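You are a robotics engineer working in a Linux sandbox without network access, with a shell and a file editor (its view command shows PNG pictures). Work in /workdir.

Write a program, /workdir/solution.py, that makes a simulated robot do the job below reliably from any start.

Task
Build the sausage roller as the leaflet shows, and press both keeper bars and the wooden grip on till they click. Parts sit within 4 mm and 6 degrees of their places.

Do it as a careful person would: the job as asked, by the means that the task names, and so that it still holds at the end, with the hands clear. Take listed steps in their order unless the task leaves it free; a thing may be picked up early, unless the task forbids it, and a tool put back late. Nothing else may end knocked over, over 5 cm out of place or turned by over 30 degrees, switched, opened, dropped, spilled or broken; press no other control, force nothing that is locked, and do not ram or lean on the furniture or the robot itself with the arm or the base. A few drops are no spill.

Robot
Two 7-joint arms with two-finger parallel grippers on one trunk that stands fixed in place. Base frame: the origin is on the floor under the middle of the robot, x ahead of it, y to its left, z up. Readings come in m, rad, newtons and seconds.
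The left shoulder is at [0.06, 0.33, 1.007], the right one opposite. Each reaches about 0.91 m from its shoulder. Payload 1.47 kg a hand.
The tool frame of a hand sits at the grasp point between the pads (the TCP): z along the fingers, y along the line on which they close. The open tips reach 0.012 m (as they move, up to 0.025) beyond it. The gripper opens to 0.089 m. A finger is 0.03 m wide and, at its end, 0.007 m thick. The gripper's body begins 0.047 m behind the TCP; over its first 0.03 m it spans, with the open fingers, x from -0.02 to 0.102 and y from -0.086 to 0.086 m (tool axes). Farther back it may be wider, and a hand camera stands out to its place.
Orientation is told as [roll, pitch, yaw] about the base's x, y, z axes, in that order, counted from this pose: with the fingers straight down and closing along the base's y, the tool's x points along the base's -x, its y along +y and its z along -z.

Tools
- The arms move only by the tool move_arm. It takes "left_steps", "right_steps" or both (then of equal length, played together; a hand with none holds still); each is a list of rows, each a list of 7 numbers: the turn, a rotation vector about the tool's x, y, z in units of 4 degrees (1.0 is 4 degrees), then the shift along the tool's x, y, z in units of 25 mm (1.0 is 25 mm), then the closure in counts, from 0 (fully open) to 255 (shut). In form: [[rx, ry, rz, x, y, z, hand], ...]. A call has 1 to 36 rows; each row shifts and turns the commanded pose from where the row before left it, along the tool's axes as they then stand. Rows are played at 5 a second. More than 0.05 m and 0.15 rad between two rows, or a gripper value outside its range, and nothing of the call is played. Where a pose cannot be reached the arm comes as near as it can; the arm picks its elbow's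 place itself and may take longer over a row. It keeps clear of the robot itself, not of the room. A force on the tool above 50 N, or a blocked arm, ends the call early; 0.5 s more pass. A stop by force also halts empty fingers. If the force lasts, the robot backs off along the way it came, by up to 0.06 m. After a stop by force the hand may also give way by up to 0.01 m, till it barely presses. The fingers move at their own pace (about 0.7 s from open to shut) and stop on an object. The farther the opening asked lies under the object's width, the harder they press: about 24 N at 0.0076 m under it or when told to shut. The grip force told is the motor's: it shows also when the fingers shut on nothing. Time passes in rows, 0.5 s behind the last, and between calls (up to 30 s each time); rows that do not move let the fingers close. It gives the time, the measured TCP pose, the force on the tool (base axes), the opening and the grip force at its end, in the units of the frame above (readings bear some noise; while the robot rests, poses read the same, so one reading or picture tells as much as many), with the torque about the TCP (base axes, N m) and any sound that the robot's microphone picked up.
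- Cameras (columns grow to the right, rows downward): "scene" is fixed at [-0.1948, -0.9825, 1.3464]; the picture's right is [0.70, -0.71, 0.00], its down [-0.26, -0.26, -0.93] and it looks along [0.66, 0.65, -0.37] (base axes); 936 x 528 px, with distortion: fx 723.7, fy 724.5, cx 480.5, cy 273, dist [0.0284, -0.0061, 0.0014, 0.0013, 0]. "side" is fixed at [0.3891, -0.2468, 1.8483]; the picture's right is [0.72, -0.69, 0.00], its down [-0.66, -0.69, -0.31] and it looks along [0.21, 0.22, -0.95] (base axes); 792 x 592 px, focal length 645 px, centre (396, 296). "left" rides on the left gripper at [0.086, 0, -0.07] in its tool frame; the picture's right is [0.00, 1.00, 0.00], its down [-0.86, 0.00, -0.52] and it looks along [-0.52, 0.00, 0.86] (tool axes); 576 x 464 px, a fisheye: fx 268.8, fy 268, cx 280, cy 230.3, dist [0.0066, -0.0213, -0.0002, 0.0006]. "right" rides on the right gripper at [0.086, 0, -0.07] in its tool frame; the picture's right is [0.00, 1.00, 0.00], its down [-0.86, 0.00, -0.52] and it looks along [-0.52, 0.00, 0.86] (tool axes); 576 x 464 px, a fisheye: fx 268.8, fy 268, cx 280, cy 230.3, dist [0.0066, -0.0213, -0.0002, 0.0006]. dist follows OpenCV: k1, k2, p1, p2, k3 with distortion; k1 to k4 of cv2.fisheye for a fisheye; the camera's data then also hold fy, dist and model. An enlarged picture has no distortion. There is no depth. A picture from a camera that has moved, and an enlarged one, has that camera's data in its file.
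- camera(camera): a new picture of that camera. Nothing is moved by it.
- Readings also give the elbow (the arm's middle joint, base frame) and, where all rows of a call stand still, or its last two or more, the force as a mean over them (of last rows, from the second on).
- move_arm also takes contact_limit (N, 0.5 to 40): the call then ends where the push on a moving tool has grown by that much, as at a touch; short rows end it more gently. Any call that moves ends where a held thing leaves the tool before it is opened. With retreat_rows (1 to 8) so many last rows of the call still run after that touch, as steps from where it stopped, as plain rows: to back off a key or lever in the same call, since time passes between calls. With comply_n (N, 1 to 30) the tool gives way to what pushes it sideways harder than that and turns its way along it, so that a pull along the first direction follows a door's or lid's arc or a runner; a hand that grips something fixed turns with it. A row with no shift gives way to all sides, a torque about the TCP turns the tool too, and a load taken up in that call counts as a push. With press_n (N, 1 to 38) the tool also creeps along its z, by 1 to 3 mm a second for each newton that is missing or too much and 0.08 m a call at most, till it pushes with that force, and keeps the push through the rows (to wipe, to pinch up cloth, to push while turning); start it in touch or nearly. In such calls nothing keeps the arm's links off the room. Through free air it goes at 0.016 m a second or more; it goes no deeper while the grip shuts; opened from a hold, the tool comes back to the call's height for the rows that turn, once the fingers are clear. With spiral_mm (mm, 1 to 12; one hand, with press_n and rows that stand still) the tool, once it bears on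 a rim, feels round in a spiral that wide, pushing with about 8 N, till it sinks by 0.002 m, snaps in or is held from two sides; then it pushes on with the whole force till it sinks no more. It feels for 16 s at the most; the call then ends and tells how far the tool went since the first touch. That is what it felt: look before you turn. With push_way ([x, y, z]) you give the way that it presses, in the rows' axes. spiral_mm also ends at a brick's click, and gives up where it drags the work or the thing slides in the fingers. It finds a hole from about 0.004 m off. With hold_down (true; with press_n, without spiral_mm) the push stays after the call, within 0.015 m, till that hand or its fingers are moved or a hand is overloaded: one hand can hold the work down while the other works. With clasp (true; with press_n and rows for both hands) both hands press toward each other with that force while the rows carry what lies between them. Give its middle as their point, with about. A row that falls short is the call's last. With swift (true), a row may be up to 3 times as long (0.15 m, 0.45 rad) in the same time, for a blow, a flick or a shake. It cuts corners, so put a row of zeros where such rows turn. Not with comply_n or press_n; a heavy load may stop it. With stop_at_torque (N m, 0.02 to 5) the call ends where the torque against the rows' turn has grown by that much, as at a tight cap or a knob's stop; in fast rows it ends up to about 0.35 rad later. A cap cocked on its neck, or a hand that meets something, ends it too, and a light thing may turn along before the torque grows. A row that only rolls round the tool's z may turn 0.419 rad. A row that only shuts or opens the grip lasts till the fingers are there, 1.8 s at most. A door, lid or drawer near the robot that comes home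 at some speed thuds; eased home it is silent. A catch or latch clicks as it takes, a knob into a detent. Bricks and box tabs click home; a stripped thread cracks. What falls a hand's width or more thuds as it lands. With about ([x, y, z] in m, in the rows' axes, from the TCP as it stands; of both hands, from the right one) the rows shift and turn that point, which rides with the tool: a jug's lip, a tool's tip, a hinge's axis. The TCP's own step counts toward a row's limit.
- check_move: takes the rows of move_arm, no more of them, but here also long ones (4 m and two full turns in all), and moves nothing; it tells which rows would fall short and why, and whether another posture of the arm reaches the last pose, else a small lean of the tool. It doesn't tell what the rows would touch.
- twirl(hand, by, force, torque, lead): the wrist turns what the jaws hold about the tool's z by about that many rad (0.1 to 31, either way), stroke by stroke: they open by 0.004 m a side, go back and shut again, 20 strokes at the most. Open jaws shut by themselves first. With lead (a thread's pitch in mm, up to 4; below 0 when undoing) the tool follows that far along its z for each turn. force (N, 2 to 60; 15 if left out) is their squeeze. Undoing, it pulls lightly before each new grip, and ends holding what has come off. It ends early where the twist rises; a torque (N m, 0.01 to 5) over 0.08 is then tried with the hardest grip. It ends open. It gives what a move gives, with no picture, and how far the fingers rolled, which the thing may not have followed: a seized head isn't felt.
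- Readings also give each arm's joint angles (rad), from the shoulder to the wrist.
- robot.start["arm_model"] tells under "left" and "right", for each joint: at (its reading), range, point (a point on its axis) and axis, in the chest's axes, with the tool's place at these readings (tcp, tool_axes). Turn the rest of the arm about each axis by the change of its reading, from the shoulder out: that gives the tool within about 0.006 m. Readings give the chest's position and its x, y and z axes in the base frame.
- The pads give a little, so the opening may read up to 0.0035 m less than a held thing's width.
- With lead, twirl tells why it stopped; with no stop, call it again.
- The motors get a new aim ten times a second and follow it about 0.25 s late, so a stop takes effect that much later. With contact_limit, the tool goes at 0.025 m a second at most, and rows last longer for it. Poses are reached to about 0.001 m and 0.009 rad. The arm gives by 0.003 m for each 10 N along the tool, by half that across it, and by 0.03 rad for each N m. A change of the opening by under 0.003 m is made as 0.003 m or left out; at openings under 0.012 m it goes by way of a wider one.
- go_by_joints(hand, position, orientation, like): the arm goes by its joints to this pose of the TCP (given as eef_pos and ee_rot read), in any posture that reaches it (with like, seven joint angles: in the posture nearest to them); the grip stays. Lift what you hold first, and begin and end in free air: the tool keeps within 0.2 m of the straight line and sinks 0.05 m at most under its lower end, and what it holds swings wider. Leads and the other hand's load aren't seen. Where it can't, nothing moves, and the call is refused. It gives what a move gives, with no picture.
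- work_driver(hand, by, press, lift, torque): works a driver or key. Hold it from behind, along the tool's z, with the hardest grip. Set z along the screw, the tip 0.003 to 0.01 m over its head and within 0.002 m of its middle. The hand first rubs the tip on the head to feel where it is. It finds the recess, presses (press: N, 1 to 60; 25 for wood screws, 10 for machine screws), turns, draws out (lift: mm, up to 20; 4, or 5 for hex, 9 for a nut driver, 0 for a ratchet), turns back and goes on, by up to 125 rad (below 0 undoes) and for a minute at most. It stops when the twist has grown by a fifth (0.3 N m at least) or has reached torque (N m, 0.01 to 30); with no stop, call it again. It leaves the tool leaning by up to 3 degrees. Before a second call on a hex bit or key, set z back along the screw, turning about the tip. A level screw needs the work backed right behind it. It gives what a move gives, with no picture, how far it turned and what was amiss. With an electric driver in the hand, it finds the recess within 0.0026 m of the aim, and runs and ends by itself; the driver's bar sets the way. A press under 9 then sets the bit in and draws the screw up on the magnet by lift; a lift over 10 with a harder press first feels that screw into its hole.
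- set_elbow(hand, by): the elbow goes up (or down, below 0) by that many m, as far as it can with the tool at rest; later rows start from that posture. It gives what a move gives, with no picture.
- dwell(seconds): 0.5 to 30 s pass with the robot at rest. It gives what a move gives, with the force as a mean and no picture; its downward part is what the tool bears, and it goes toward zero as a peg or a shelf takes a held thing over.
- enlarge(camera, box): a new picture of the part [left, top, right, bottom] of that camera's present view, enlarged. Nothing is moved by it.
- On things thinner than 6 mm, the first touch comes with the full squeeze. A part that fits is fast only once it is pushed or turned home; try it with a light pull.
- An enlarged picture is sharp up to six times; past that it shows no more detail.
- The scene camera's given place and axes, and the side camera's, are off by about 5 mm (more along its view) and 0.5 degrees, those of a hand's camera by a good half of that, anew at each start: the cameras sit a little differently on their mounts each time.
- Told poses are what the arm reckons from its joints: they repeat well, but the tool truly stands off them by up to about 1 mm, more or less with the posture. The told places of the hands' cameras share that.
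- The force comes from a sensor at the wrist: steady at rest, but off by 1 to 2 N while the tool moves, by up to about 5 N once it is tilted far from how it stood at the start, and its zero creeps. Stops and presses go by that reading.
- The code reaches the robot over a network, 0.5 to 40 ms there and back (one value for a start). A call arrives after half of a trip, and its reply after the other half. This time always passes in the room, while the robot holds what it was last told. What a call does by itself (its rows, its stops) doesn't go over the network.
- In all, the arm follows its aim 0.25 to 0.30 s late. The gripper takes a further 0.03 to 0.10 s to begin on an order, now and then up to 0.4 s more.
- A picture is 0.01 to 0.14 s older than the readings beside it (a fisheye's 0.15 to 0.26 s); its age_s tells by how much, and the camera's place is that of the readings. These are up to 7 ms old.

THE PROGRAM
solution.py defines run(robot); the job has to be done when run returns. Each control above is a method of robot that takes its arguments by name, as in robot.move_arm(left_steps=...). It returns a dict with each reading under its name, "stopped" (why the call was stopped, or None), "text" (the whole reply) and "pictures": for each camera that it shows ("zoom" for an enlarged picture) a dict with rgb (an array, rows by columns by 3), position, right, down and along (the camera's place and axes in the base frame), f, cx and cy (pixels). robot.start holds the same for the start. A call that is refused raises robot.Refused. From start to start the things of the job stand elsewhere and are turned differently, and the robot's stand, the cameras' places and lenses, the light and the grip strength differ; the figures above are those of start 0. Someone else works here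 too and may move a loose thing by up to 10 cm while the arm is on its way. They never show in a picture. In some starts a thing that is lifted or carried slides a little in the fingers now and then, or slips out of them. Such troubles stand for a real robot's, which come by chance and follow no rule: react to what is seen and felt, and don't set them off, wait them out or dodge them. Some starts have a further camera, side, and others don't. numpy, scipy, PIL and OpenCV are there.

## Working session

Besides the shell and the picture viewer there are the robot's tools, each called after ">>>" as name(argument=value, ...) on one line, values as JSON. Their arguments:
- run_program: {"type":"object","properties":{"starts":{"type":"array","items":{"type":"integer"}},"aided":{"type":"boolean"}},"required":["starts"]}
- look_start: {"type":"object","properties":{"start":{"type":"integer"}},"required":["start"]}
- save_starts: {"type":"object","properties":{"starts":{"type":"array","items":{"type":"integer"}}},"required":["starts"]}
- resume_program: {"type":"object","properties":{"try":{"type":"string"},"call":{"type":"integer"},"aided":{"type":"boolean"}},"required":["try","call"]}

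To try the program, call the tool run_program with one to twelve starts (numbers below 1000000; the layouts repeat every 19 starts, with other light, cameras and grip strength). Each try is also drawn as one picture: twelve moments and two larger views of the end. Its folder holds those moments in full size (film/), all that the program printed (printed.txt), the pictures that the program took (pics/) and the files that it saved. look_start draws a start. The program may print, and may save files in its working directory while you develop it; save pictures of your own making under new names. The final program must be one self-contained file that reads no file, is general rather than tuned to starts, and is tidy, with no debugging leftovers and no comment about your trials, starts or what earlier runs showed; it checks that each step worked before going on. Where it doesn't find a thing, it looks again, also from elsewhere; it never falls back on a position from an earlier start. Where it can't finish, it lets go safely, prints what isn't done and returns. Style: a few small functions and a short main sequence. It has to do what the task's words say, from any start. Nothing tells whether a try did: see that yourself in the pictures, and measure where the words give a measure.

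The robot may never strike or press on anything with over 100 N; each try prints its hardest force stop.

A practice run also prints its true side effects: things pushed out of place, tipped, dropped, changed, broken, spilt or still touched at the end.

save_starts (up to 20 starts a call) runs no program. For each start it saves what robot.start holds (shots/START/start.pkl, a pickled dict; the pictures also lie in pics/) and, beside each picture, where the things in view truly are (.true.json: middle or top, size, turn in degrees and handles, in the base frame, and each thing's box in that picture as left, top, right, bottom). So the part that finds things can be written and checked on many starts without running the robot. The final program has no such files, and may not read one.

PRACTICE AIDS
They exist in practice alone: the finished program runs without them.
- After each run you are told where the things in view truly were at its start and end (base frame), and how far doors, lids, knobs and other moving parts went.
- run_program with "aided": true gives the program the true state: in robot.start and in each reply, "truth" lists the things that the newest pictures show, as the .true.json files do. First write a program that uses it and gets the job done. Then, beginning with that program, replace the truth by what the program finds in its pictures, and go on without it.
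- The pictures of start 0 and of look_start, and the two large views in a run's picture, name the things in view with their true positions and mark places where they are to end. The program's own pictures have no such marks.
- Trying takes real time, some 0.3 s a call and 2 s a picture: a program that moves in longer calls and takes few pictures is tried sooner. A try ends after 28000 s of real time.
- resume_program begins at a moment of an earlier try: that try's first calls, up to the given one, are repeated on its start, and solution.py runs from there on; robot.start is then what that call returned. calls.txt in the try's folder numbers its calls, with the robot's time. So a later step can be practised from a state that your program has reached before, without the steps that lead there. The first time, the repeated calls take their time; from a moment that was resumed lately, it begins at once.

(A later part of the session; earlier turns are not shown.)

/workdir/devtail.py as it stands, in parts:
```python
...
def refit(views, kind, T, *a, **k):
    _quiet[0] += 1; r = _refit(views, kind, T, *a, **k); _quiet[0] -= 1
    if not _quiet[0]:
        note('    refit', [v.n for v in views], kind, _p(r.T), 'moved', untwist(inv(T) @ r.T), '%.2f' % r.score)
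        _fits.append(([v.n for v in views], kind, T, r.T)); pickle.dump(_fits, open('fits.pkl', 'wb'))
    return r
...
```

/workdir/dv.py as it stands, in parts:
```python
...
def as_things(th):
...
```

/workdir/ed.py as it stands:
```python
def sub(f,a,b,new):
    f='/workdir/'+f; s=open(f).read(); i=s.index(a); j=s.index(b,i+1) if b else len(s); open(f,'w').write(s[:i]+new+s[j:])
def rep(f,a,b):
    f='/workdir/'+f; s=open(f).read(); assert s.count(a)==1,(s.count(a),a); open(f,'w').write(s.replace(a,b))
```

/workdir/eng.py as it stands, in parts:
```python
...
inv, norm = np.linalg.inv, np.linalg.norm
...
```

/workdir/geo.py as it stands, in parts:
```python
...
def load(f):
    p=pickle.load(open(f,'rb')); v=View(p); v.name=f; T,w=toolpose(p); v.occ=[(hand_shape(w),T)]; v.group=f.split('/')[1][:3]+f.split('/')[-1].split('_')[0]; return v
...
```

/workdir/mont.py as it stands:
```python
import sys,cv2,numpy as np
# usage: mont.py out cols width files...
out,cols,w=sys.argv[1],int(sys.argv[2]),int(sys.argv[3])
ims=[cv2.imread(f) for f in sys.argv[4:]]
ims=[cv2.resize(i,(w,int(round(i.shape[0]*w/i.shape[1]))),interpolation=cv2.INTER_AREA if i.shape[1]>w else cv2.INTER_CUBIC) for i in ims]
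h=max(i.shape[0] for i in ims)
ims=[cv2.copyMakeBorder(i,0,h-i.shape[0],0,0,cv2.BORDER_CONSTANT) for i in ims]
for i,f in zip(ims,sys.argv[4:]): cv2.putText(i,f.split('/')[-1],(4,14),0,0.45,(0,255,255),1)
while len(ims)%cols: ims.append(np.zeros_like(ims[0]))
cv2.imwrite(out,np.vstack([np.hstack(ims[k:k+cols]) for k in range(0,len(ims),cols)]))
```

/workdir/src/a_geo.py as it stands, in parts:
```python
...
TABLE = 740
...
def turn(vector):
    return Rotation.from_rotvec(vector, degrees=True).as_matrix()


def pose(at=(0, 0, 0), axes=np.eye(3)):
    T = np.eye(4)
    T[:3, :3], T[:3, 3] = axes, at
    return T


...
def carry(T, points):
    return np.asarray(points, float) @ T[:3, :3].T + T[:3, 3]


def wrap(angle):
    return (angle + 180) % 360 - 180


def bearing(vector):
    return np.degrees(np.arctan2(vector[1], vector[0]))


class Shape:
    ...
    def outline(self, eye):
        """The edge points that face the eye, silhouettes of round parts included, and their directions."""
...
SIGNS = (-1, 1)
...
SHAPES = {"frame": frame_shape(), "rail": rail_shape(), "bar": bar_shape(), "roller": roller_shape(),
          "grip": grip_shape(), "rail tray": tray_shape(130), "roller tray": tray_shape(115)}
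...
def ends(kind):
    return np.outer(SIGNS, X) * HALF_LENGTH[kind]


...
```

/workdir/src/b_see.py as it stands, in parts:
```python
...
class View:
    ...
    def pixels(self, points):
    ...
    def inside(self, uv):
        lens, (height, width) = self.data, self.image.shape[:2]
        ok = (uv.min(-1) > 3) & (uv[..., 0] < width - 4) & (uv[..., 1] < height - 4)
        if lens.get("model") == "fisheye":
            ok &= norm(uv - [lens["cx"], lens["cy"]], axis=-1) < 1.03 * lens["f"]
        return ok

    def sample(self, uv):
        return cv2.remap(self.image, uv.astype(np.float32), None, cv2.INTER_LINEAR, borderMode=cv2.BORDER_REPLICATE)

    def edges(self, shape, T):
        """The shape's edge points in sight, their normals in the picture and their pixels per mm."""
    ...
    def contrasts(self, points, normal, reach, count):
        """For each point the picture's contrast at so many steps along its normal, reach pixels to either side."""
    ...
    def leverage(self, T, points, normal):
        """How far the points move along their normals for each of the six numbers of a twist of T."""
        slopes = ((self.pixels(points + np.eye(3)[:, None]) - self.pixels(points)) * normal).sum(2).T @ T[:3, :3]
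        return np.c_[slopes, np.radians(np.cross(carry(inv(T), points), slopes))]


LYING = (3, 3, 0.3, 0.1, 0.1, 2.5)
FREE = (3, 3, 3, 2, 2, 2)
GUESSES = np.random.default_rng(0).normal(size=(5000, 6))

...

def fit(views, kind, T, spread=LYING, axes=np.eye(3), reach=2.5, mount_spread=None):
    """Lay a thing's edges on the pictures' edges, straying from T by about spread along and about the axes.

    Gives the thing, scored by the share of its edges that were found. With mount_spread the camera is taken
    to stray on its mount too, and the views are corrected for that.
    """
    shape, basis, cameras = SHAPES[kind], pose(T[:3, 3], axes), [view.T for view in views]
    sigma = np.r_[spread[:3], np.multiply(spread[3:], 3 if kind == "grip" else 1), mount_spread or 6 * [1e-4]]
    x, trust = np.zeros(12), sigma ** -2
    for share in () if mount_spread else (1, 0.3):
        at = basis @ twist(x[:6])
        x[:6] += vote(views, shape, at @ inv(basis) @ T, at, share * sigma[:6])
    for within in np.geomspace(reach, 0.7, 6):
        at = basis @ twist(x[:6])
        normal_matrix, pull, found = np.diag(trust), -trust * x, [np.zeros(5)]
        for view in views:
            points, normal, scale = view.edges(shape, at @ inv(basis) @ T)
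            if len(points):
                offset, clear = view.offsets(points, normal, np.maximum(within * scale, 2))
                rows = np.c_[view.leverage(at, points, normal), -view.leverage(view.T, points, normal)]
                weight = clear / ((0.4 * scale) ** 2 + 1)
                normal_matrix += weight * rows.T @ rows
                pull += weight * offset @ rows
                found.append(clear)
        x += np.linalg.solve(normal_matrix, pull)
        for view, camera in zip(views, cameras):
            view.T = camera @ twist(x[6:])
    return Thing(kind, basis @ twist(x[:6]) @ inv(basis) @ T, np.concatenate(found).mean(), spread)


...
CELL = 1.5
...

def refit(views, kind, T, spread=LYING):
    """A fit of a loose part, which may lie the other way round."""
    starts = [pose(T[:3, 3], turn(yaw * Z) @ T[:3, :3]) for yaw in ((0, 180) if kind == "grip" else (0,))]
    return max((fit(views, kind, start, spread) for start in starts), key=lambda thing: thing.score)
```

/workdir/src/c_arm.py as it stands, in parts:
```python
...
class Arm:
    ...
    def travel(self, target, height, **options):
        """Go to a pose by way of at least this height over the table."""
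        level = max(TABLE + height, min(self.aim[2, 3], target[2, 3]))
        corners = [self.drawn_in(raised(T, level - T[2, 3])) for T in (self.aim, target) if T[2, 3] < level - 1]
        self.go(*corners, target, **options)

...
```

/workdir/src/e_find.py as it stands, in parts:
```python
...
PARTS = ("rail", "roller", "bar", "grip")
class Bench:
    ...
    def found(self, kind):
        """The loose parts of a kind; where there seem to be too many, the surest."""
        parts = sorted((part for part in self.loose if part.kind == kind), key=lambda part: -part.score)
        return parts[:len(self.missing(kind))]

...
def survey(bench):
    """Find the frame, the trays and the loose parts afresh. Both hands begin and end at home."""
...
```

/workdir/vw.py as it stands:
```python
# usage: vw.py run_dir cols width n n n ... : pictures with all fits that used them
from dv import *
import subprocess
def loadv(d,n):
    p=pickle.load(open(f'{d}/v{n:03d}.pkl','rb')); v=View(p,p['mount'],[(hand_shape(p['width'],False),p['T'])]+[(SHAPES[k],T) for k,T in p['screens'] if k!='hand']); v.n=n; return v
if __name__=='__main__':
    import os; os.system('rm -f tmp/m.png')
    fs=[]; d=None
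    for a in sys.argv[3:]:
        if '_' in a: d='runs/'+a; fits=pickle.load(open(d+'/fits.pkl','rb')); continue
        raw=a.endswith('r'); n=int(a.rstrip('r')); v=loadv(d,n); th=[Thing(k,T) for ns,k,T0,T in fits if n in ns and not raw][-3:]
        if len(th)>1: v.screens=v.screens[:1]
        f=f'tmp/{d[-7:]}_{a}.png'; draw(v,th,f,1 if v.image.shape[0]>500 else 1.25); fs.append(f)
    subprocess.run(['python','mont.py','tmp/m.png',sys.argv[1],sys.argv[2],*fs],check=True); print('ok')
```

```bash
cd /workdir; sed -n 343,362p runs/013_start15/log.txt | cut -c1-220; echo ...; sed -n 394,428p runs/013_start15/log.txt | cut -c1-220; echo; grep -n "detect\|refit" runs/013_start0/log.txt | head -30 | cut -c1-260
```

```text
INSTALL roller #283
DRAW_NEARER 60 roller(904.0,-360.2,750.7|-0.0,0.0,-90.3) #283
PICK roller(904.0,-360.2,750.7|-0.0,0.0,-90.3) #283
  #284 t374 r n36 (861.8,-360.0,809.4|-34.7,-0.2,89.7) w26.4 F[ 0.  -0.3  0.1]    
  #285 t375 r n1 (861.8,-360.2,809.6|-34.7,-0.2,89.7) w26.4 F[-0.1 -0.1  0.3]    
    refit [286, 287, 288] roller (904.3,-360.0,751.0|-0.0,0.1,-90.3) moved [-0.29  0.27  0.29 -0.    0.05 -0.09] 0.81
  #289 t378 r n4 (871.0,-359.4,797.5|-35.3,-0.1,89.7) w26.4 F[ 0.  -0.2  0.1]    
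  #290 t381 r n14 (888.1,-360.0,772.6|-35.1,0.0,89.6) w26.4 F[-1.4 -0.3  3.1] conta5   
  #291 t382 r n2 (888.6,-359.8,771.8|-35.2,0.0,89.6) w21.7 F[0.  0.  2.9]    
  #292 t388 r n27 (829.9,-359.5,771.6|-35.1,0.0,89.7) w21.7 F[-0.2  0.1  0.6] conta20   
LET_GO 26.7 #292
  #293 t389 r n2 (830.0,-359.6,772.4|-35.1,-0.1,89.7) w25.7 F[-0.1  0.   1.9]    
  #294 t392 r n8 (803.5,-359.2,808.3|-35.1,0.0,89.7) w26.0 F[ 0.  -0.4  0.3]    
SCAN #294
  #295 t397 r n27 (572.3,-349.4,980.7|-0.1,25.0,179.7) w26.0 F[ 0.2 -0.1  0.1]    
    detect 296 roller(838,-360,751|-92)0.60 roller(501,-300,751|-66)0.32
    refit [297] roller (844.2,-364.4,750.8|-0.0,-0.0,-90.3) moved [ 4.52  5.84 -0.02 -0.   -0.    1.25] 0.44
    refit [298] roller (500.5,-297.8,751.0|0.0,0.0,-65.6) moved [-2.77  0.3   0.03 -0.    0.01  0.65] 0.24
INSTALL roller #298
TROUBLE no roller was found
...
INSTALL roller #324
PICK roller(844.2,-360.1,750.7|0.0,-0.0,89.7) #324
  #325 t431 r n23 (826.8,-360.3,814.1|-14.9,-0.1,89.5) w26.0 F[ 0.  -0.1  0. ]    
    refit [326, 327, 328] roller (844.9,-359.9,750.8|0.0,-0.0,89.7) moved [ 0.26 -0.73  0.12  0.   -0.01 -0.04] 0.71
  #329 t433 r n4 (831.4,-360.1,800.3|-14.9,-0.1,89.5) w26.0 F[-0.3  0.   0.3]    
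  #330 t436 r n15 (839.8,-360.8,770.2|-14.9,0.0,90.0) w26.0 F[-0.2 -0.8  2.2] conta5   
  #331 t438 r n2 (840.2,-359.4,769.9|-15.0,0.0,90.0) w21.7 F[-0.3  0.1  2.6]    
  #332 t440 r n4 (839.5,-359.4,793.5|-14.9,0.0,90.0) w21.7 F[ 0.1 -0.3 -1.2]    
  #333 t447 r n33 (575.2,-0.3,821.7|4.9,-0.1,-89.7) w21.7 F[-0.1 -0.2 -0.6]    
ALIGN roller #333
    fit [334, 335, 336] roller (577.7,-0.7,802.7|19.9,-0.6,-89.8) moved [ 0.88  0.6   0.39  0.   -0.5   0.46] 0.80
    fit [334, 335, 336] roller (577.7,-0.7,802.9|19.9,-0.6,-89.8) moved [-0.04  0.07  0.16  0.    0.01  0.01] 0.81
    fit [334, 335, 336] frame (655.6,1.0,738.9|-0.0,0.1,-89.3) moved [-0.44 -0.59 -1.09 -0.03  0.11  0.13] 0.74
    astray 2.9 13.0
  #337 t448 r n4 (573.4,-0.3,809.6|5.0,0.5,-89.2) w21.7 F[ 0.   0.1 -0.3]    
    fit [338, 339, 340] roller (576.0,-0.5,791.0|20.0,-0.1,-89.2) moved [ 0.06  0.12  0.2  -0.   -0.01  0.02] 0.81
    fit [338, 339, 340] roller (576.0,-0.5,791.0|20.0,-0.1,-89.2) moved [-0.   -0.01 -0.03 -0.    0.02 -0.  ] 0.81
    fit [338, 339, 340] frame (655.4,0.8,738.7|-0.0,0.2,-89.2) moved [ 0.25 -0.18 -0.22  0.02  0.07  0.01] 0.76
    astray 0.6 0.7
  #341 t450 r n3 (573.1,-0.3,809.3|5.0,0.6,-89.2) w21.7 F[-0.1  0.  -0.5]    
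  #342 t452 r n8 (573.4,0.5,795.2|5.0,0.1,-89.3) w21.7 F[-1.2 -0.3  3.4] conta6   
IS_SEATED roller #342
    fit [343, 344, 345] roller (575.9,0.1,775.4|20.0,0.4,-89.4) moved [-0.47  1.05  1.36  0.    0.13 -0.18] 0.72
    fit [343, 344, 345] frame (655.5,1.0,738.5|-0.1,0.3,-89.3) moved [-0.2   0.08 -0.21 -0.06  0.1  -0.02] 0.73
    astray 0.6 1.9
LET_GO 30 #345
  #346 t454 r n2 (572.5,-0.4,792.9|5.1,0.8,-89.3) w29.5 F[-0.1 -0.1  0.3]    
  #347 t456 r n8 (569.1,-0.4,838.0|5.2,0.8,-89.3) w29.5 F[-0.1  0.1  0. ]    
IS_SEATED roller #347
    fit [348, 349, 350] roller (575.9,-0.1,776.5|19.9,-0.1,-89.3) moved [-0.13  1.35  2.61 -0.   -0.35  0.06] 0.73
    fit [348, 349, 350] frame (655.7,0.9,737.9|-0.1,0.3,-89.2) moved [ 0.06  0.27 -0.61 -0.01  0.05  0.05] 0.68
    astray 0.4 4.1
TROUBLE a roller did not stay in its seat
WITHDRAW #350
  #351 t457 l n1 (571.6,349.7,980.5|-0.3,25.0,179.7) w12.1 F[ 0.3 -0.6  0.1]    

9:    detect 7 frame(669,38,740|-101)0.59
19:    detect 15 frame(668,44,740|-101)0.36
27:    detect 21 rail tray(640,339,740|0)0.51 roller tray(640,327,740|0)0.48 roller tray(640,350,740|-180)0.40 rail tray(634,325,740|90)0.26 roller tray(640,272,740|0)0.25 roller tray(640,417,740|0)0.25 rail tray(640,307,740|0)0.25 roller tray(640,346,740|0)0.
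28:    detect 22 roller tray(663,-341,740|-172)0.54 rail tray(665,-359,740|8)0.33 rail tray(660,-323,740|8)0.29 roller tray(572,-354,740|-172)0.22 rail tray(660,-370,740|98)0.22
30:    detect 24 frame(668,39,740|-101)0.58
33:    detect 26 grip(617,235,757|-12)0.73 roller(863,-15,751|79)0.35 roller(869,31,751|120)0.33 roller(607,210,751|178)0.33 roller(524,214,755|126)0.31 roller(900,79,751|159)0.30
34:    refit [27] grip (616.5,234.2,757.3|0.0,-3.1,-12.0) moved [-0.7  -0.54  0.12  0.03 -0.04  0.5 ] 0.69
35:    refit [28] roller (864.7,-11.1,751.0|0.0,-0.0,77.3) moved [ 4.51 -0.76  0.05 -0.    0.   -2.16] 0.36
36:    refit [29] roller (868.1,31.1,750.9|0.0,-0.0,120.2) moved [ 0.34  0.4  -0.04 -0.   -0.01 -0.05] 0.39
37:    refit [30] roller (611.3,211.8,751.0|-0.0,0.0,176.6) moved [-3.89 -2.32  0.04 -0.    0.   -1.77] 0.37
38:    refit [31] roller (522.9,211.4,755.0|0.0,-0.0,126.4) moved [-0.89  2.43 -0.01  0.   -0.    0.78] 0.35
39:    refit [32] roller (900.5,80.5,751.1|0.0,0.0,157.6) moved [ 0.02 -1.58  0.04 -0.    0.01 -1.19] 0.34
42:    detect 34 bar(640,342,751|0)0.85 bar(641,297,751|0)0.81 rail(640,387,764|0)0.78 grip(618,234,757|-13)0.71 rail(640,432,764|0)0.69 roller(496,362,751|81)0.49 roller(498,425,751|98)0.42 roller(487,311,751|-105)0.32
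43:    refit [35] bar (639.9,341.2,750.8|-0.0,0.0,0.3) moved [-0.35 -0.67 -0.15 -0.01  0.01 -0.  ] 0.80
44:    refit [36] bar (640.1,296.1,750.8|0.0,0.0,0.3) moved [-0.64 -0.5  -0.07  0.02  0.   -0.02] 0.76
45:    refit [37] rail (639.6,386.1,763.7|0.0,0.0,0.4) moved [-0.55 -0.53 -0.21  0.02  0.01 -0.  ] 0.83
46:    refit [38] rail (639.2,431.2,763.7|0.0,0.0,0.4) moved [-0.78 -0.45 -0.26  0.02  0.02  0.02] 0.83
47:    refit [39] roller (493.1,361.4,751.1|0.0,0.0,82.5) moved [-0.75  2.7   0.03 -0.    0.    1.4 ] 0.40
48:    refit [40] roller (498.3,418.8,751.0|0.0,-0.0,97.0) moved [-5.82  0.51  0.   -0.   -0.   -0.66] 0.32
49:    refit [41] roller (488.7,310.7,750.9|0.0,0.0,-106.5) moved [ 0.06  1.35 -0.03  0.    0.   -1.31] 0.27
52:    detect 43 roller(853,-415,751|78)0.66 roller(610,-348,755|-81)0.46 roller(563,-355,755|-79)0.46 roller(711,-334,755|101)0.43 roller(661,-341,755|-80)0.39
53:    refit [44] roller (851.8,-415.4,750.9|0.0,-0.0,77.7) moved [-0.79  0.91 -0.11  0.   -0.   -0.4 ] 0.72
54:    refit [45] roller (610.3,-349.2,754.9|0.0,-0.0,-81.9) moved [ 0.73 -0.16 -0.04  0.   -0.01 -0.44] 0.63
55:    refit [46] roller (558.9,-356.7,754.9|0.0,-0.0,-81.9) moved [ 0.46 -4.39 -0.09 -0.   -0.01 -2.96] 0.62
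56:    refit [47] roller (713.2,-334.6,755.0|-0.0,-0.0,101.0) moved [-1.19 -2.22  0.02 -0.    0.   -0.15] 0.42
57:    refit [48] roller (660.6,-341.9,755.0|-0.0,0.0,-79.9) moved [ 0.62 -0.35  0.    0.    0.   -0.04] 0.45
60:    detect 50 rail(640,431,764|-180)0.60 rail(640,387,764|0)0.60 roller(519,376,755|162)0.39 roller(553,375,755|164)0.37 roller(647,372,755|14)0.36 roller(701,372,755|15)0.35 roller(587,393,755|-29)0.32
61:    refit [51] roller (518.1,374.1,755.0|-0.0,0.0,163.0) moved [ 0.02  2.37  0.02 -0.    0.    0.62] 0.36
62:    refit [52] roller (554.4,375.0,755.0|-0.0,0.0,162.5) moved [-0.83 -0.61 -0.01  0.    0.   -1.28] 0.36
66:    detect 55 roller(853,-417,751|-107)0.41 roller(500,-450,751|-162)0.39 roller(847,-407,751|78)0.36 roller(555,-388,755|-97)0.34 roller(597,-423,755|-173)0.33 roller(718,-372,755|-76)0.31
```

```bash
cd /workdir; python vw.py 3 560 013_start0 45 47 48 47r 013_start15 297 297r
```

```text
ok
```

View /workdir/tmp/m.png

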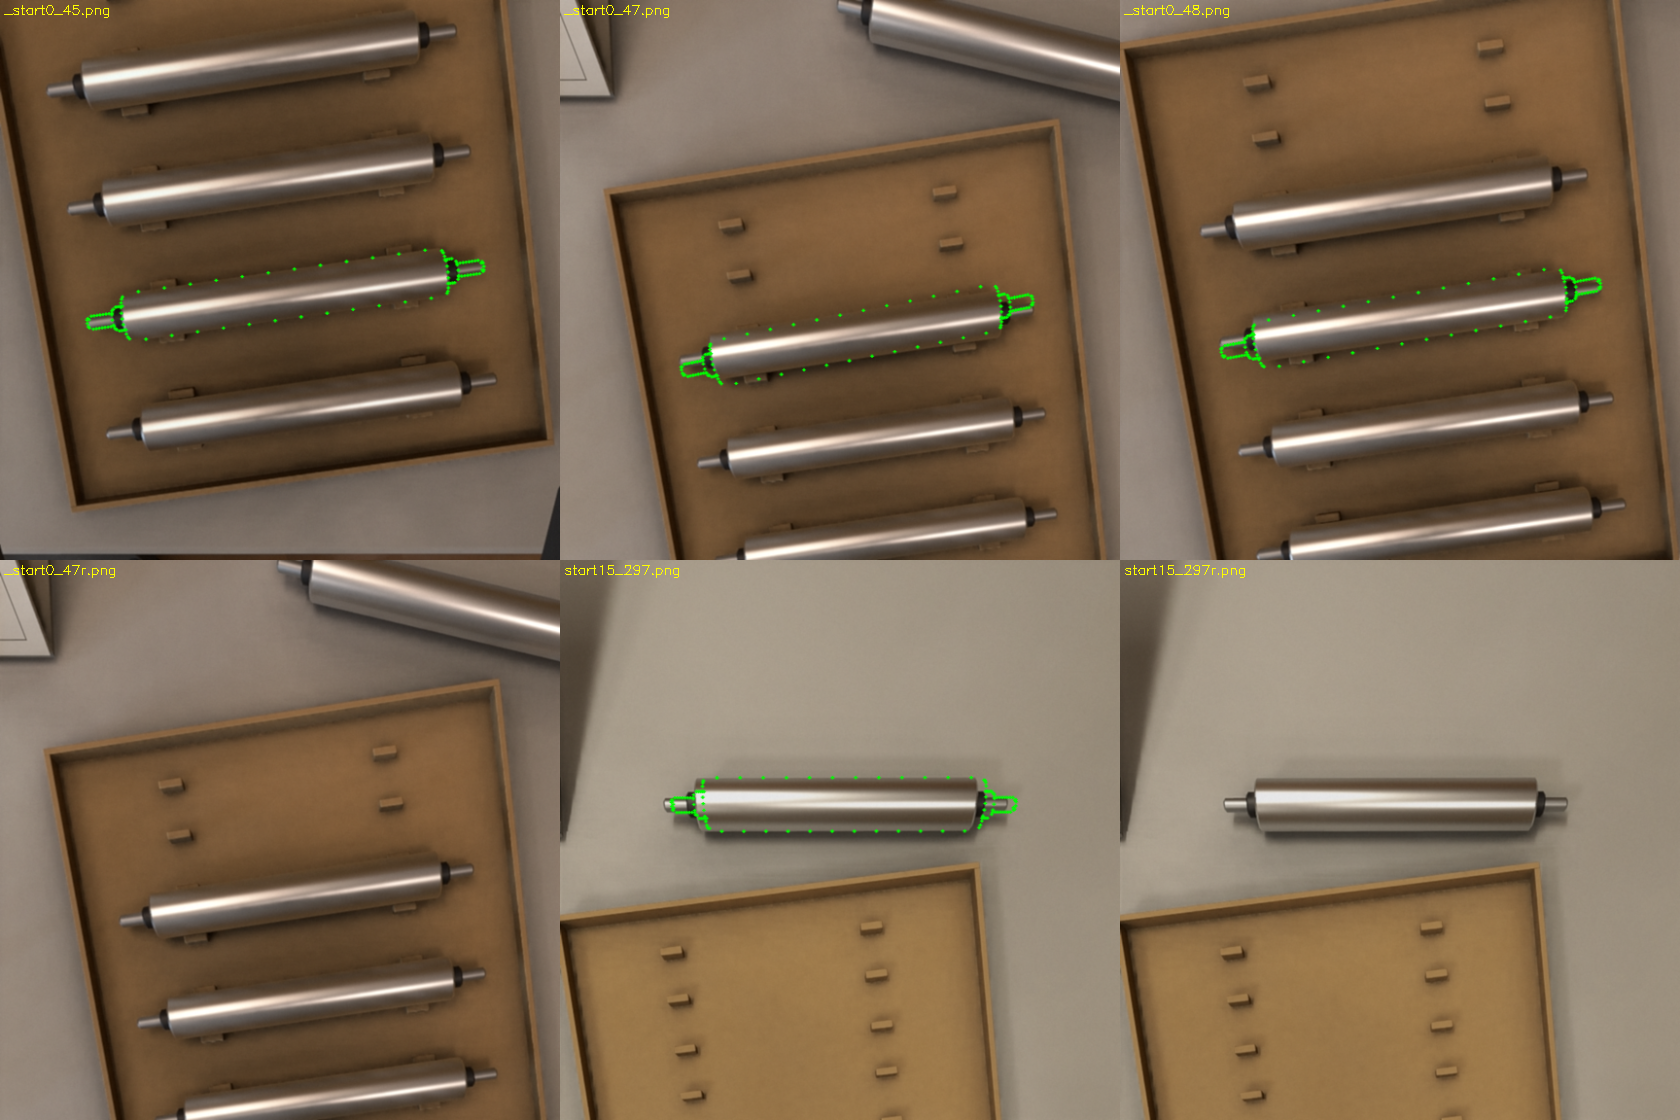

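```bash
cd /workdir; grep -n "left the tool" runs/*/log.txt | grep -v TROUBLE | cut -c1-120; for r in 009_start16 010_start16 011_start16 009_start5 010_start5 008_start16; do echo $r $(grep -n "^PICK\|left the tool" runs/$r/log.txt | grep -v TROUBLE| awk '{print substr($1,1,12), substr($2,1,6)}' | tr '\n' ' '); done; tail -2 runs/013_start0/printed.txt
cat > t12.py <<'E'
# fit robustness: perturb good fits, count recoveries
from vw import *
import collections, multiprocessing as mp
def job(d):
    rng=np.random.default_rng(1); res=[]
    fits=pickle.load(open(d+'/fits.pkl','rb')); seen=set()
    for ns,k,T0,T in fits:
        if k=='frame' or tuple(ns) in seen or T[2,3]>770 or abs(T[1,3])<130: continue
        seen.add(tuple(ns)); vs=[loadv(d,n) for n in ns]
        tr=[t for t in as_things(pickle.load(open(f'{d}/v{ns[0]:03d}.pkl','rb'))['truth']['things'] if isinstance(pickle.load(open(f'{d}/v{ns[0]:03d}.pkl','rb'))['truth'],dict) else pickle.load(open(f'{d}/v{ns[0]:03d}.pkl','rb'))['truth']) if t.kind==k]
        if not tr: continue
        t=min(tr,key=lambda t:norm((t.T-T)[:3,3]))
        if norm((t.T-T)[:3,3])>8 or k=='grip': continue
        for i in range(3):
            S=pose(t.T[:3,3]+rng.normal(size=3)*[4,4,.3],turn(rng.normal()*2.5*Z)@t.T[:3,:3]); t0=time.process_time()
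            r=refit(vs,k,S); e=min(norm((carry(r.T,ends(k))-carry(t.T,ends(k))[::s])[:,:2],axis=1).max() for s in (1,-1))
            res.append((k,len(ns),e,r.score,time.process_time()-t0))
    return res
if __name__=='__main__':
    res=sum(mp.Pool(2).map(job,['runs/013_start%d'%s for s in (0,15,3,8)]),[])
    for key in sorted({r[:2] for r in res}):
        a=np.array([r[2:] for r in res if r[:2]==key]); ok=a[:,0]<2.8
        print(key,len(a),'ok %.2f'%ok.mean(),'score ok',np.percentile(a[ok,1],[0,10,50]),'bad',np.sort(a[~ok,1])[-5:],'t %.2f'%a[:,2].mean())
E
OMP_NUM_THREADS=1 OPENBLAS_NUM_THREADS=1 python t12.py
```

```text
runs/010_start5/log.txt:39:  #30 t82 l n21 (694.8,-39.8,850.8|0.1,20.0,175.6) w0.0 F[ 0.4  0.5 -0.3]  stopped in row 16 
runs/010_start5/log.txt:61:<run_path>.Trouble: the left arm did not arrive (stopped in row 16 (left hand): the held thin
runs/011_start16/log.txt:120:  #95 t172 r n33 (627.8,-362.3,849.9|1.7,0.0,126.6) w12.9 F[ 0.3 -0.3  0.1]  stopped in row
runs/011_start16/log.txt:142:<run_path>.Trouble: the right arm did not arrive (stopped in row 7 (right hand): the held t
runs/013_start15/log.txt:196:  #163 t212 r n31 (655.9,-136.0,850.4|6.3,-0.1,-160.2) w12.7 F[-0.2 -0.2  0.5]  stopped in 
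runs/013_start15/log.txt:242:  #202 t260 r n19 (657.5,-117.1,850.2|-2.0,-0.1,-149.3) w12.4 F[-0.3 -0.1  0.6]  stopped in
009_start16 32:PICK rail(6 53:PICK rail(6 81:PICK roller
010_start16 32:PICK rail(6 56:PICK rail(6 86:PICK roller 121:PICK roller 149:PICK roller 177:PICK roller
011_start16 34:PICK rail(6 58:PICK rail(6 85:PICK roller 113:PICK roller 120: #95 142:<run_pat the
009_start5 32:PICK rail(7 60:PICK rail(7 81:PICK roller
010_start5 32:PICK rail(7 39: #30 61:<run_path the
008_start16
The sausage roller is built.
calls 425 cpu 67
('bar', 1) 48 ok 0.71 score ok [0.71 0.76 0.89] bad [0.74 0.76 0.77 0.78 0.8 ] t 0.02
('bar', 3) 12 ok 0.50 score ok [0.81 0.81 0.84] bad [0.5  0.55 0.57 0.62 0.68] t 0.11
('rail', 1) 24 ok 0.71 score ok [0.81 0.82 0.83] bad [0.38 0.39 0.39 0.46 0.51] t 0.04
('rail', 3) 21 ok 0.57 score ok [0.84 0.85 0.86] bad [0.61 0.63 0.64 0.65 0.66] t 0.15
('roller', 1) 90 ok 0.73 score ok [0.52 0.62 0.72] bad [0.52 0.53 0.58 0.6  0.61] t 0.03
('roller', 3) 54 ok 0.69 score ok [0.58 0.61 0.66] bad [0.43 0.44 0.46 0.56 0.58] t 0.12grep: runs/008_start16/log.txt: No such file or directory
```

```bash
cd /workdir; cp -r src src_013; cat > p.py <<'E'
from ed import *
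sub('src/b_see.py','GUESSES =','def fit(','''GUESSES = np.random.default_rng(0).normal(size=(3000, 6))


def vote(views, shape, T, basis, spread):
    """Of many twists about the basis, the one that lays most of the shape's edges on edges of the pictures."""
    levers, evidence = [np.zeros((1, 6))], [np.zeros((1, 91), "f")]
    for view in views:
        points, normal, scale = view.edges(shape, T)
        if len(points):
            peaks = view.contrasts(points, normal, 15 * scale, 91)[1]
            evidence.append(peaks / (peaks + 0.1))
            levers.append(3 * view.leverage(basis, points, normal) / scale[:, None] * spread)
    levers, evidence, best = np.vstack(levers), np.vstack(evidence), np.zeros((60, 6))
    for width, blur in ((1.3, 5), (0.3, 3), (0.1, 3)):
        guesses = np.repeat(best, len(GUESSES) // len(best), 0) + width * GUESSES
        widened = cv2.blur(cv2.dilate(evidence, np.ones((1, 3))), (blur, 1))
        votes = np.take_along_axis(widened, np.clip(45.5 + levers @ guesses.T, 0, 90).astype(int), 1).sum(0)
        best = guesses[np.argsort(0.5 * (guesses ** 2).sum(1) - votes)[:len(best)]]
    return best[0] * spread


''')
E
python p.py; export OMP_NUM_THREADS=1 OPENBLAS_NUM_THREADS=1; python t12.py; sed -i 's/(1, 0.3):/(1, 0.6, 0.3):/' src/b_see.py; python t12.py
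```

```text
('bar', 1) 48 ok 0.92 score ok [0.71 0.77 0.9 ] bad [0.58 0.59 0.67 0.79] t 0.02
('bar', 3) 12 ok 0.75 score ok [0.82 0.82 0.84] bad [0.62 0.62 0.65] t 0.11
('rail', 1) 24 ok 0.88 score ok [0.82 0.82 0.83] bad [0.39 0.4  0.46] t 0.04
('rail', 3) 21 ok 0.76 score ok [0.83 0.85 0.87] bad [0.55 0.58 0.59 0.61 0.62] t 0.16
('roller', 1) 90 ok 0.81 score ok [0.52 0.66 0.72] bad [0.54 0.54 0.56 0.58 0.58] t 0.03
('roller', 3) 54 ok 0.94 score ok [0.6  0.61 0.66] bad [0.37 0.38 0.42] t 0.12
('bar', 1) 48 ok 0.92 score ok [0.71 0.77 0.9 ] bad [0.58 0.58 0.71 0.79] t 0.03
('bar', 3) 12 ok 0.75 score ok [0.82 0.82 0.84] bad [0.62 0.62 0.65] t 0.13
('rail', 1) 24 ok 0.88 score ok [0.81 0.82 0.83] bad [0.39 0.4  0.46] t 0.06
('rail', 3) 21 ok 0.81 score ok [0.83 0.84 0.87] bad [0.55 0.58 0.59 0.61] t 0.19
('roller', 1) 90 ok 0.89 score ok [0.52 0.64 0.72] bad [0.5  0.5  0.5  0.58 0.58] t 0.04
('roller', 3) 54 ok 1.00 score ok [0.6  0.62 0.66] bad [] t 0.15
```

```bash
cd /workdir; cat > p.py <<'E'
from ed import *
sub('src/b_see.py','def refit(',None,'''def refit(views, kind, T, spread=LYING, tries=5):
    """The best of several fits of a loose part, from starts round about; a grip may lie the other way round."""
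    steps = [np.zeros(6), *(k * guess * spread for guess in GUESSES[:tries // 2] for k in SIGNS)]
    starts = [pose(T[:3, 3] + step[:3], turn(step[3:] + 0 * Z) @ turn(yaw * Z) @ T[:3, :3])
              for step in steps for yaw in ((0, 180) if kind == "grip" else (0,))]
    return max((fit(views, kind, start, spread) for start in starts), key=lambda thing: thing.score)


''')
E
python p.py; export OMP_NUM_THREADS=1 OPENBLAS_NUM_THREADS=1; python -c "
from dv import *
print(GUESSES[:4])"; python t12.py
```

```text
[[ 0.13 -0.13  0.64  0.1  -0.54  0.36]
 [ 1.3   0.95 -0.7  -1.27 -0.62  0.04]
 [-2.33 -0.22 -1.25 -0.73 -0.54 -0.32]
 [ 0.41  1.04 -0.13  1.37 -0.67  0.35]]
('bar', 1) 48 ok 0.98 score ok [0.71 0.76 0.9 ] bad [0.71] t 0.16
('bar', 3) 12 ok 1.00 score ok [0.82 0.82 0.84] bad [] t 0.64
('rail', 1) 24 ok 1.00 score ok [0.82 0.83 0.84] bad [] t 0.29
('rail', 3) 21 ok 1.00 score ok [0.84 0.84 0.86] bad [] t 0.95
('roller', 1) 90 ok 0.97 score ok [0.53 0.62 0.72] bad [0.41 0.58 0.58] t 0.19
('roller', 3) 54 ok 1.00 score ok [0.61 0.62 0.67] bad [] t 0.74
```

```bash
cd /workdir
cat > t13.py <<'E'
from vw import *
import os
out=[]
for f in sorted(glob.glob('runs/01[0-3]*/v*.pkl')):
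    p=pickle.load(open(f,'rb'))
    if p.get('model')=='fisheye' and p['T'][2,3]>945 and p.get('truth'): out.append((os.path.dirname(f),int(f[-7:-4]),tuple(p['T'][:2,3].round(-1))))
import collections
d=collections.defaultdict(list)
for r,n,xy in out: d[r].append((n,int(xy[1])))
for r in d: print(r,d[r][:14])
pickle.dump(out,open('tmp/over.pkl','wb'))
p=pickle.load(open('runs/013_start15/v176.pkl','rb')); print(type(p['truth'])); print(p['truth'][:2] if isinstance(p['truth'],list) else p['truth'])
E
python t13.py | cut -c1-700; cat runs/013_start10/*.txt | grep -i -A12 "truly\|side effect" | head -40; ls runs/013_start10 | grep -v "^v\|^state"
```

```text
runs/010_start16 [(4, 40), (10, 350), (12, -40), (18, -350), (20, 350), (22, -350)]
runs/010_start3 [(4, 40), (10, 350), (12, -40), (18, -350), (20, 350), (22, -350)]
runs/010_start5 [(4, 40), (10, 350), (12, -40), (18, -350), (20, 350), (22, -350)]
runs/011_start16 [(4, 350), (6, 40), (12, 350), (14, -350), (16, -40), (22, -350), (24, 350), (26, -350)]
runs/011_start2 [(4, 350), (6, 40), (12, 350), (14, -350), (16, -40), (22, -350), (24, 350), (26, -350)]
runs/011_start3 [(4, 350), (6, 40), (12, 350), (14, -350), (16, -40), (22, -350), (24, 350), (26, -350)]
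runs/011_start7 [(4, 350), (6, 40), (12, 350), (14, -350), (16, -40), (22, -350), (24, 350), (26, -350)]
runs/012_start14 [(5, 350), (7, 40), (13, -350), (15, -40), (17, -190), (23, 350), (24, -350), (26, 350), (33, -350)]
runs/012_start3 [(5, 350), (7, 40), (13, -350), (15, -40), (21, 350), (22, -350), (24, 350), (32, -350), (42, 40), (46, 590), (50, -590)]
runs/012_start4 [(5, 350), (7, 40), (13, -350), (15, -40), (21, 350), (22, -350), (24, 350), (31, -350)]
runs/012_start9 [(5, 350), (7, 40), (13, -350), (15, -40), (21, 350), (22, -350), (24, 350), (31, -350)]
runs/013_start0 [(5, 350), (7, 40), (13, -350), (15, -40), (21, 350), (22, -350), (24, 40), (26, 40), (34, 350), (43, -350), (50, 590), (55, -590), (217, 350), (218, -350)]
runs/013_start1 [(5, 350), (7, 40), (13, -350), (15, -40), (17, -190), (19, 80), (23, -350), (25, -40), (27, -190), (29, 80), (33, -350), (35, -40), (37, -190), (39, 80)]
runs/013_start10 [(5, 350), (7, 40), (13, -350), (15, -40), (21, 350), (22, -350), (24, 40), (26, 40), (31, 350), (36, -350), (63, 350), (64, -350), (66, 40), (68, 40)]
runs/013_start15 [(5, 350), (7, 40), (13, -350), (15, -40), (21, 350), (22, -350), (24, 40), (26, 40), (33, 350), (44, -350), (169, 350), (170, -350), (172, 40), (174, 190)]
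runs/013_start3 [(5, 350), (7, 40), (13, -350), (15, -40), (21, 350), (22, -350), (24, 40), (26, 40), (30, 350), (37, -350)]
runs/013_start8 [(5, 350), (7, 40), (13, -350), (15, -40), (21, 350), (22, -350), (24, 40), (26, 40), (33, 350), (40, -350)]
<class 'list'>
[{'name': 'sausage roller frame', 'centre': [0.656, -0.025, 0.767], 'size': [0.241, 0.256, 0.054], 'yaw': -89.0, 'tilt': 0, 'foot_top_z': [0.74, 0.794]}, {'name': 'notched side rail', 'centre': [0.656, -0.081, 0.765], 'size': [0.219, 0.004, 0.04], 'yaw': 1.0, 'tilt': 0, 'foot_top_z': [0.745, 0.785]}]
calls.txt
film
film.png
fits.pkl
log.txt
pics
printed.txt
solution.py
```

```bash
cd /workdir; cat > t14.py <<'E'
from vw import *
import multiprocessing as mp, collections, os
EPS=float(os.environ.get('EPS',0.03)); THIN=int(os.environ.get('THIN',0)); CELL=float(os.environ.get('CELL',1.5))
R=[("frame", pose(), 4),("rail tray", pose(), 14),("roller tray", pose(), 14),("rail", pose(20*Z), 40),("bar", pose(7*Z), 14),("roller", pose(11*Z), 11),
   ("grip", pose(13.3*Z, turn(-3*Y)), 13),("grip", pose(33*Z, turn(-90*Y)), 55)]
def search2(view,kind,rest,height,level,centre,reach):
    points,ways=SHAPES[kind].outline(carry(inv(rest),[0.1,0.1,900])); points,ways=carry(rest,points),ways@rest[:3,:3].T
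    keep=(abs(points[:,2]-height)<(3 if kind in('frame','rail','bar') or 'tray' in kind else 9))&(abs(ways[:,2])<0.7)
    pts=points[keep,:2]@[1,1j]/CELL; ang=np.angle(ways[keep,:2]@[1,1j])
    rim=int(abs(pts).max())+2; size=2*int(reach/CELL)
    steps=CELL*(np.arange(size+2*rim)-size//2-rim)
    ground=np.stack(np.meshgrid(centre[0]+steps,centre[1]+steps,level,indexing='ij'),-1)[:,:,0]
    uv=view.pixels(ground); im=view.sample(uv)
    g=(cv2.Sobel(im,-1,0,1)+1j*cv2.Sobel(im,-1,1,0))/8*1.5/CELL
    power=(abs(g)**2).sum(2); C=-(g**2).sum(2)/(power+EPS**2+(THIN/10*cv2.dilate(power,np.ones((3,3))) if THIN else 0))*view.inside(uv)
    maps=[np.int16(100*(C*np.exp(-2j*np.pi*k/16)).real) for k in range(16)]
    best,yaws=np.zeros((size,size),'i2'),np.zeros((size,size))
    for yaw in np.arange(0,2*np.pi if kind in('frame','grip') else np.pi,1.5/rim):
        p=pts*np.exp(1j*yaw); score=np.zeros((size,size),'i2')
        for i,j,k in np.rint([rim+p.real,rim+p.imag,(ang+yaw)/np.pi*16]).astype(int).T: score+=maps[k%16][i:i+size,j:j+size]
        yaws[score>best]=np.degrees(yaw); best=np.maximum(best,score)
    best=np.float32(best/100/len(pts)); found=[]
    while len(found)<10:
        i,j=np.unravel_index(best.argmax(),best.shape); found.append((best[i,j],ground[i+rim,j+rim],yaws[i,j]))
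        cv2.ellipse(best,(j,i),(rim//2,int(12/CELL)),90-yaws[i,j],0,360,0,-1)
    return found
def job(a):
    d,n,xy=a; v=loadv(d,n); tr=as_things(pickle.load(open(f'{d}/v{n:03d}.pkl','rb'))['truth']); res=[]
    for kind,rest,h in R:
        ts=[t for t in tr if t.kind==kind and abs(t.T[1,3]-v.T[1,3])<200 and t.T[2,3]<760+5*(kind=='rail')+20*(h==55) and (kind!='grip' or (t.T[2,3]>768)==(h==55))]
        if not ts: continue
        t0=time.process_time(); f=search2(v,kind,rest,h,TABLE+h+(2 if kind in PARTS else 0),[700,v.T[1,3]],230); t0=time.process_time()-t0
        good=[[i for i,c in enumerate(f) if norm(c[1][:2]-t.T[:2,3])<7 and (kind=='grip' or abs(wrap(2*(c[2]-bearing(t.T[:,0]))))<8)] for t in ts]
        false=[c[0] for i,c in enumerate(f) if not any(norm(c[1][:2]-t.T[:2,3])<7 for t in tr if t.kind==kind)]
        for g in good: res.append((kind+str(h),f[g[0]][0] if g else 0,max(false),sum(x>(f[g[0]][0] if g else 0) for x in false),t0,d[-7:]+':%d'%n))
    return res
if __name__=='__main__':
    o=[a for a in pickle.load(open('tmp/over.pkl','rb')) if (a[1] in(7,21,22) and a[0][7]>'1') or (a[1] in (6,24,26) and a[0][7]=='1') or (a[0].endswith('3_start15') and a[1] in (172,359,174,363,190,228)) or (a[0].endswith('3_start1') and a[1] in (5,13,15,17))]
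    res=sum(mp.Pool(2).map(job,o),[])
    for key in sorted({r[0] for r in res}):
        a=np.array([r[1:5] for r in res if r[0]==key],float)
        print('%-14s'%key,len(a),'true',np.percentile(a[:,0],[0,10,50]),'false',np.percentile(a[:,1],[50,100]),'beaten',[(r[5],int(r[3])) for r in res if r[0]==key and r[3]][:7],'t %.2f'%a[:,3].mean())
E
export OMP_NUM_THREADS=1 OPENBLAS_NUM_THREADS=1; time python t14.py; THIN=5 python t14.py
```

```text
bar14          29 true [0.64 0.8  0.85] false [0.56 0.66] beaten [] t 0.23
frame4         20 true [0.   0.5  0.81] false [0.53 0.63] beaten [('_start1:17', 10)] t 0.97
grip13         21 true [0.   0.   0.78] false [0.85 0.87] beaten [('start16:6', 10), ('start16:24', 3), ('_start2:24', 2), ('_start3:24', 1), ('_start7:24', 2), ('_start3:21', 2), ('_start4:7', 10)] t 0.11
grip55         2 true [0.73 0.74 0.79] false [0.68 0.77] beaten [] t 0.03
rail tray14    14 true [0.82 0.89 0.94] false [0.65 0.71] beaten [] t 0.51
rail40         26 true [0.5  0.51 0.58] false [0.38 0.48] beaten [] t 0.25
roller tray14  16 true [0.63 0.8  0.91] false [0.67 0.76] beaten [] t 0.49
roller11       76 true [0.   0.   0.47] false [0.52 0.59] beaten [('start16:26', 5), ('start16:26', 5), ('start16:26', 8), ('start16:26', 8), ('start16:26', 8), ('_start2:26', 1), ('_start2:26', 1)] t 0.17
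bar14          29 true [0.35 0.45 0.49] false [0.33 0.4 ] beaten [] t 0.22
frame4         20 true [0.   0.24 0.44] false [0.3  0.37] beaten [('_start1:15', 10), ('_start1:17', 10)] t 0.94
grip13         21 true [0.   0.   0.47] false [0.48 0.51] beaten [('start16:6', 10), ('start16:24', 2), ('_start7:24', 8), ('_start3:21', 3), ('_start4:7', 10), ('_start9:7', 10), ('_start9:21', 1)] t 0.11
grip55         2 true [0.42 0.43 0.46] false [0.37 0.37] beaten [] t 0.03
rail tray14    14 true [0.42 0.43 0.46] false [0.35 0.39] beaten [] t 0.50
rail40         26 true [0.25 0.28 0.33] false [0.25 0.27] beaten [] t 0.24
roller tray14  16 true [0.   0.21 0.44] false [0.35 0.39] beaten [('_start1:13', 10), ('_start1:17', 10)] t 0.47
roller11       76 true [0. 0. 0.] false [0.29 0.33] beaten [('start16:26', 9), ('start16:26', 9), ('start16:26', 8), ('start16:26', 9), ('start16:26', 9), ('_start2:26', 6), ('_start2:26', 4)] t 0.17
real	0m24.192s
user	0m46.371s
sys	0m0.648s
```

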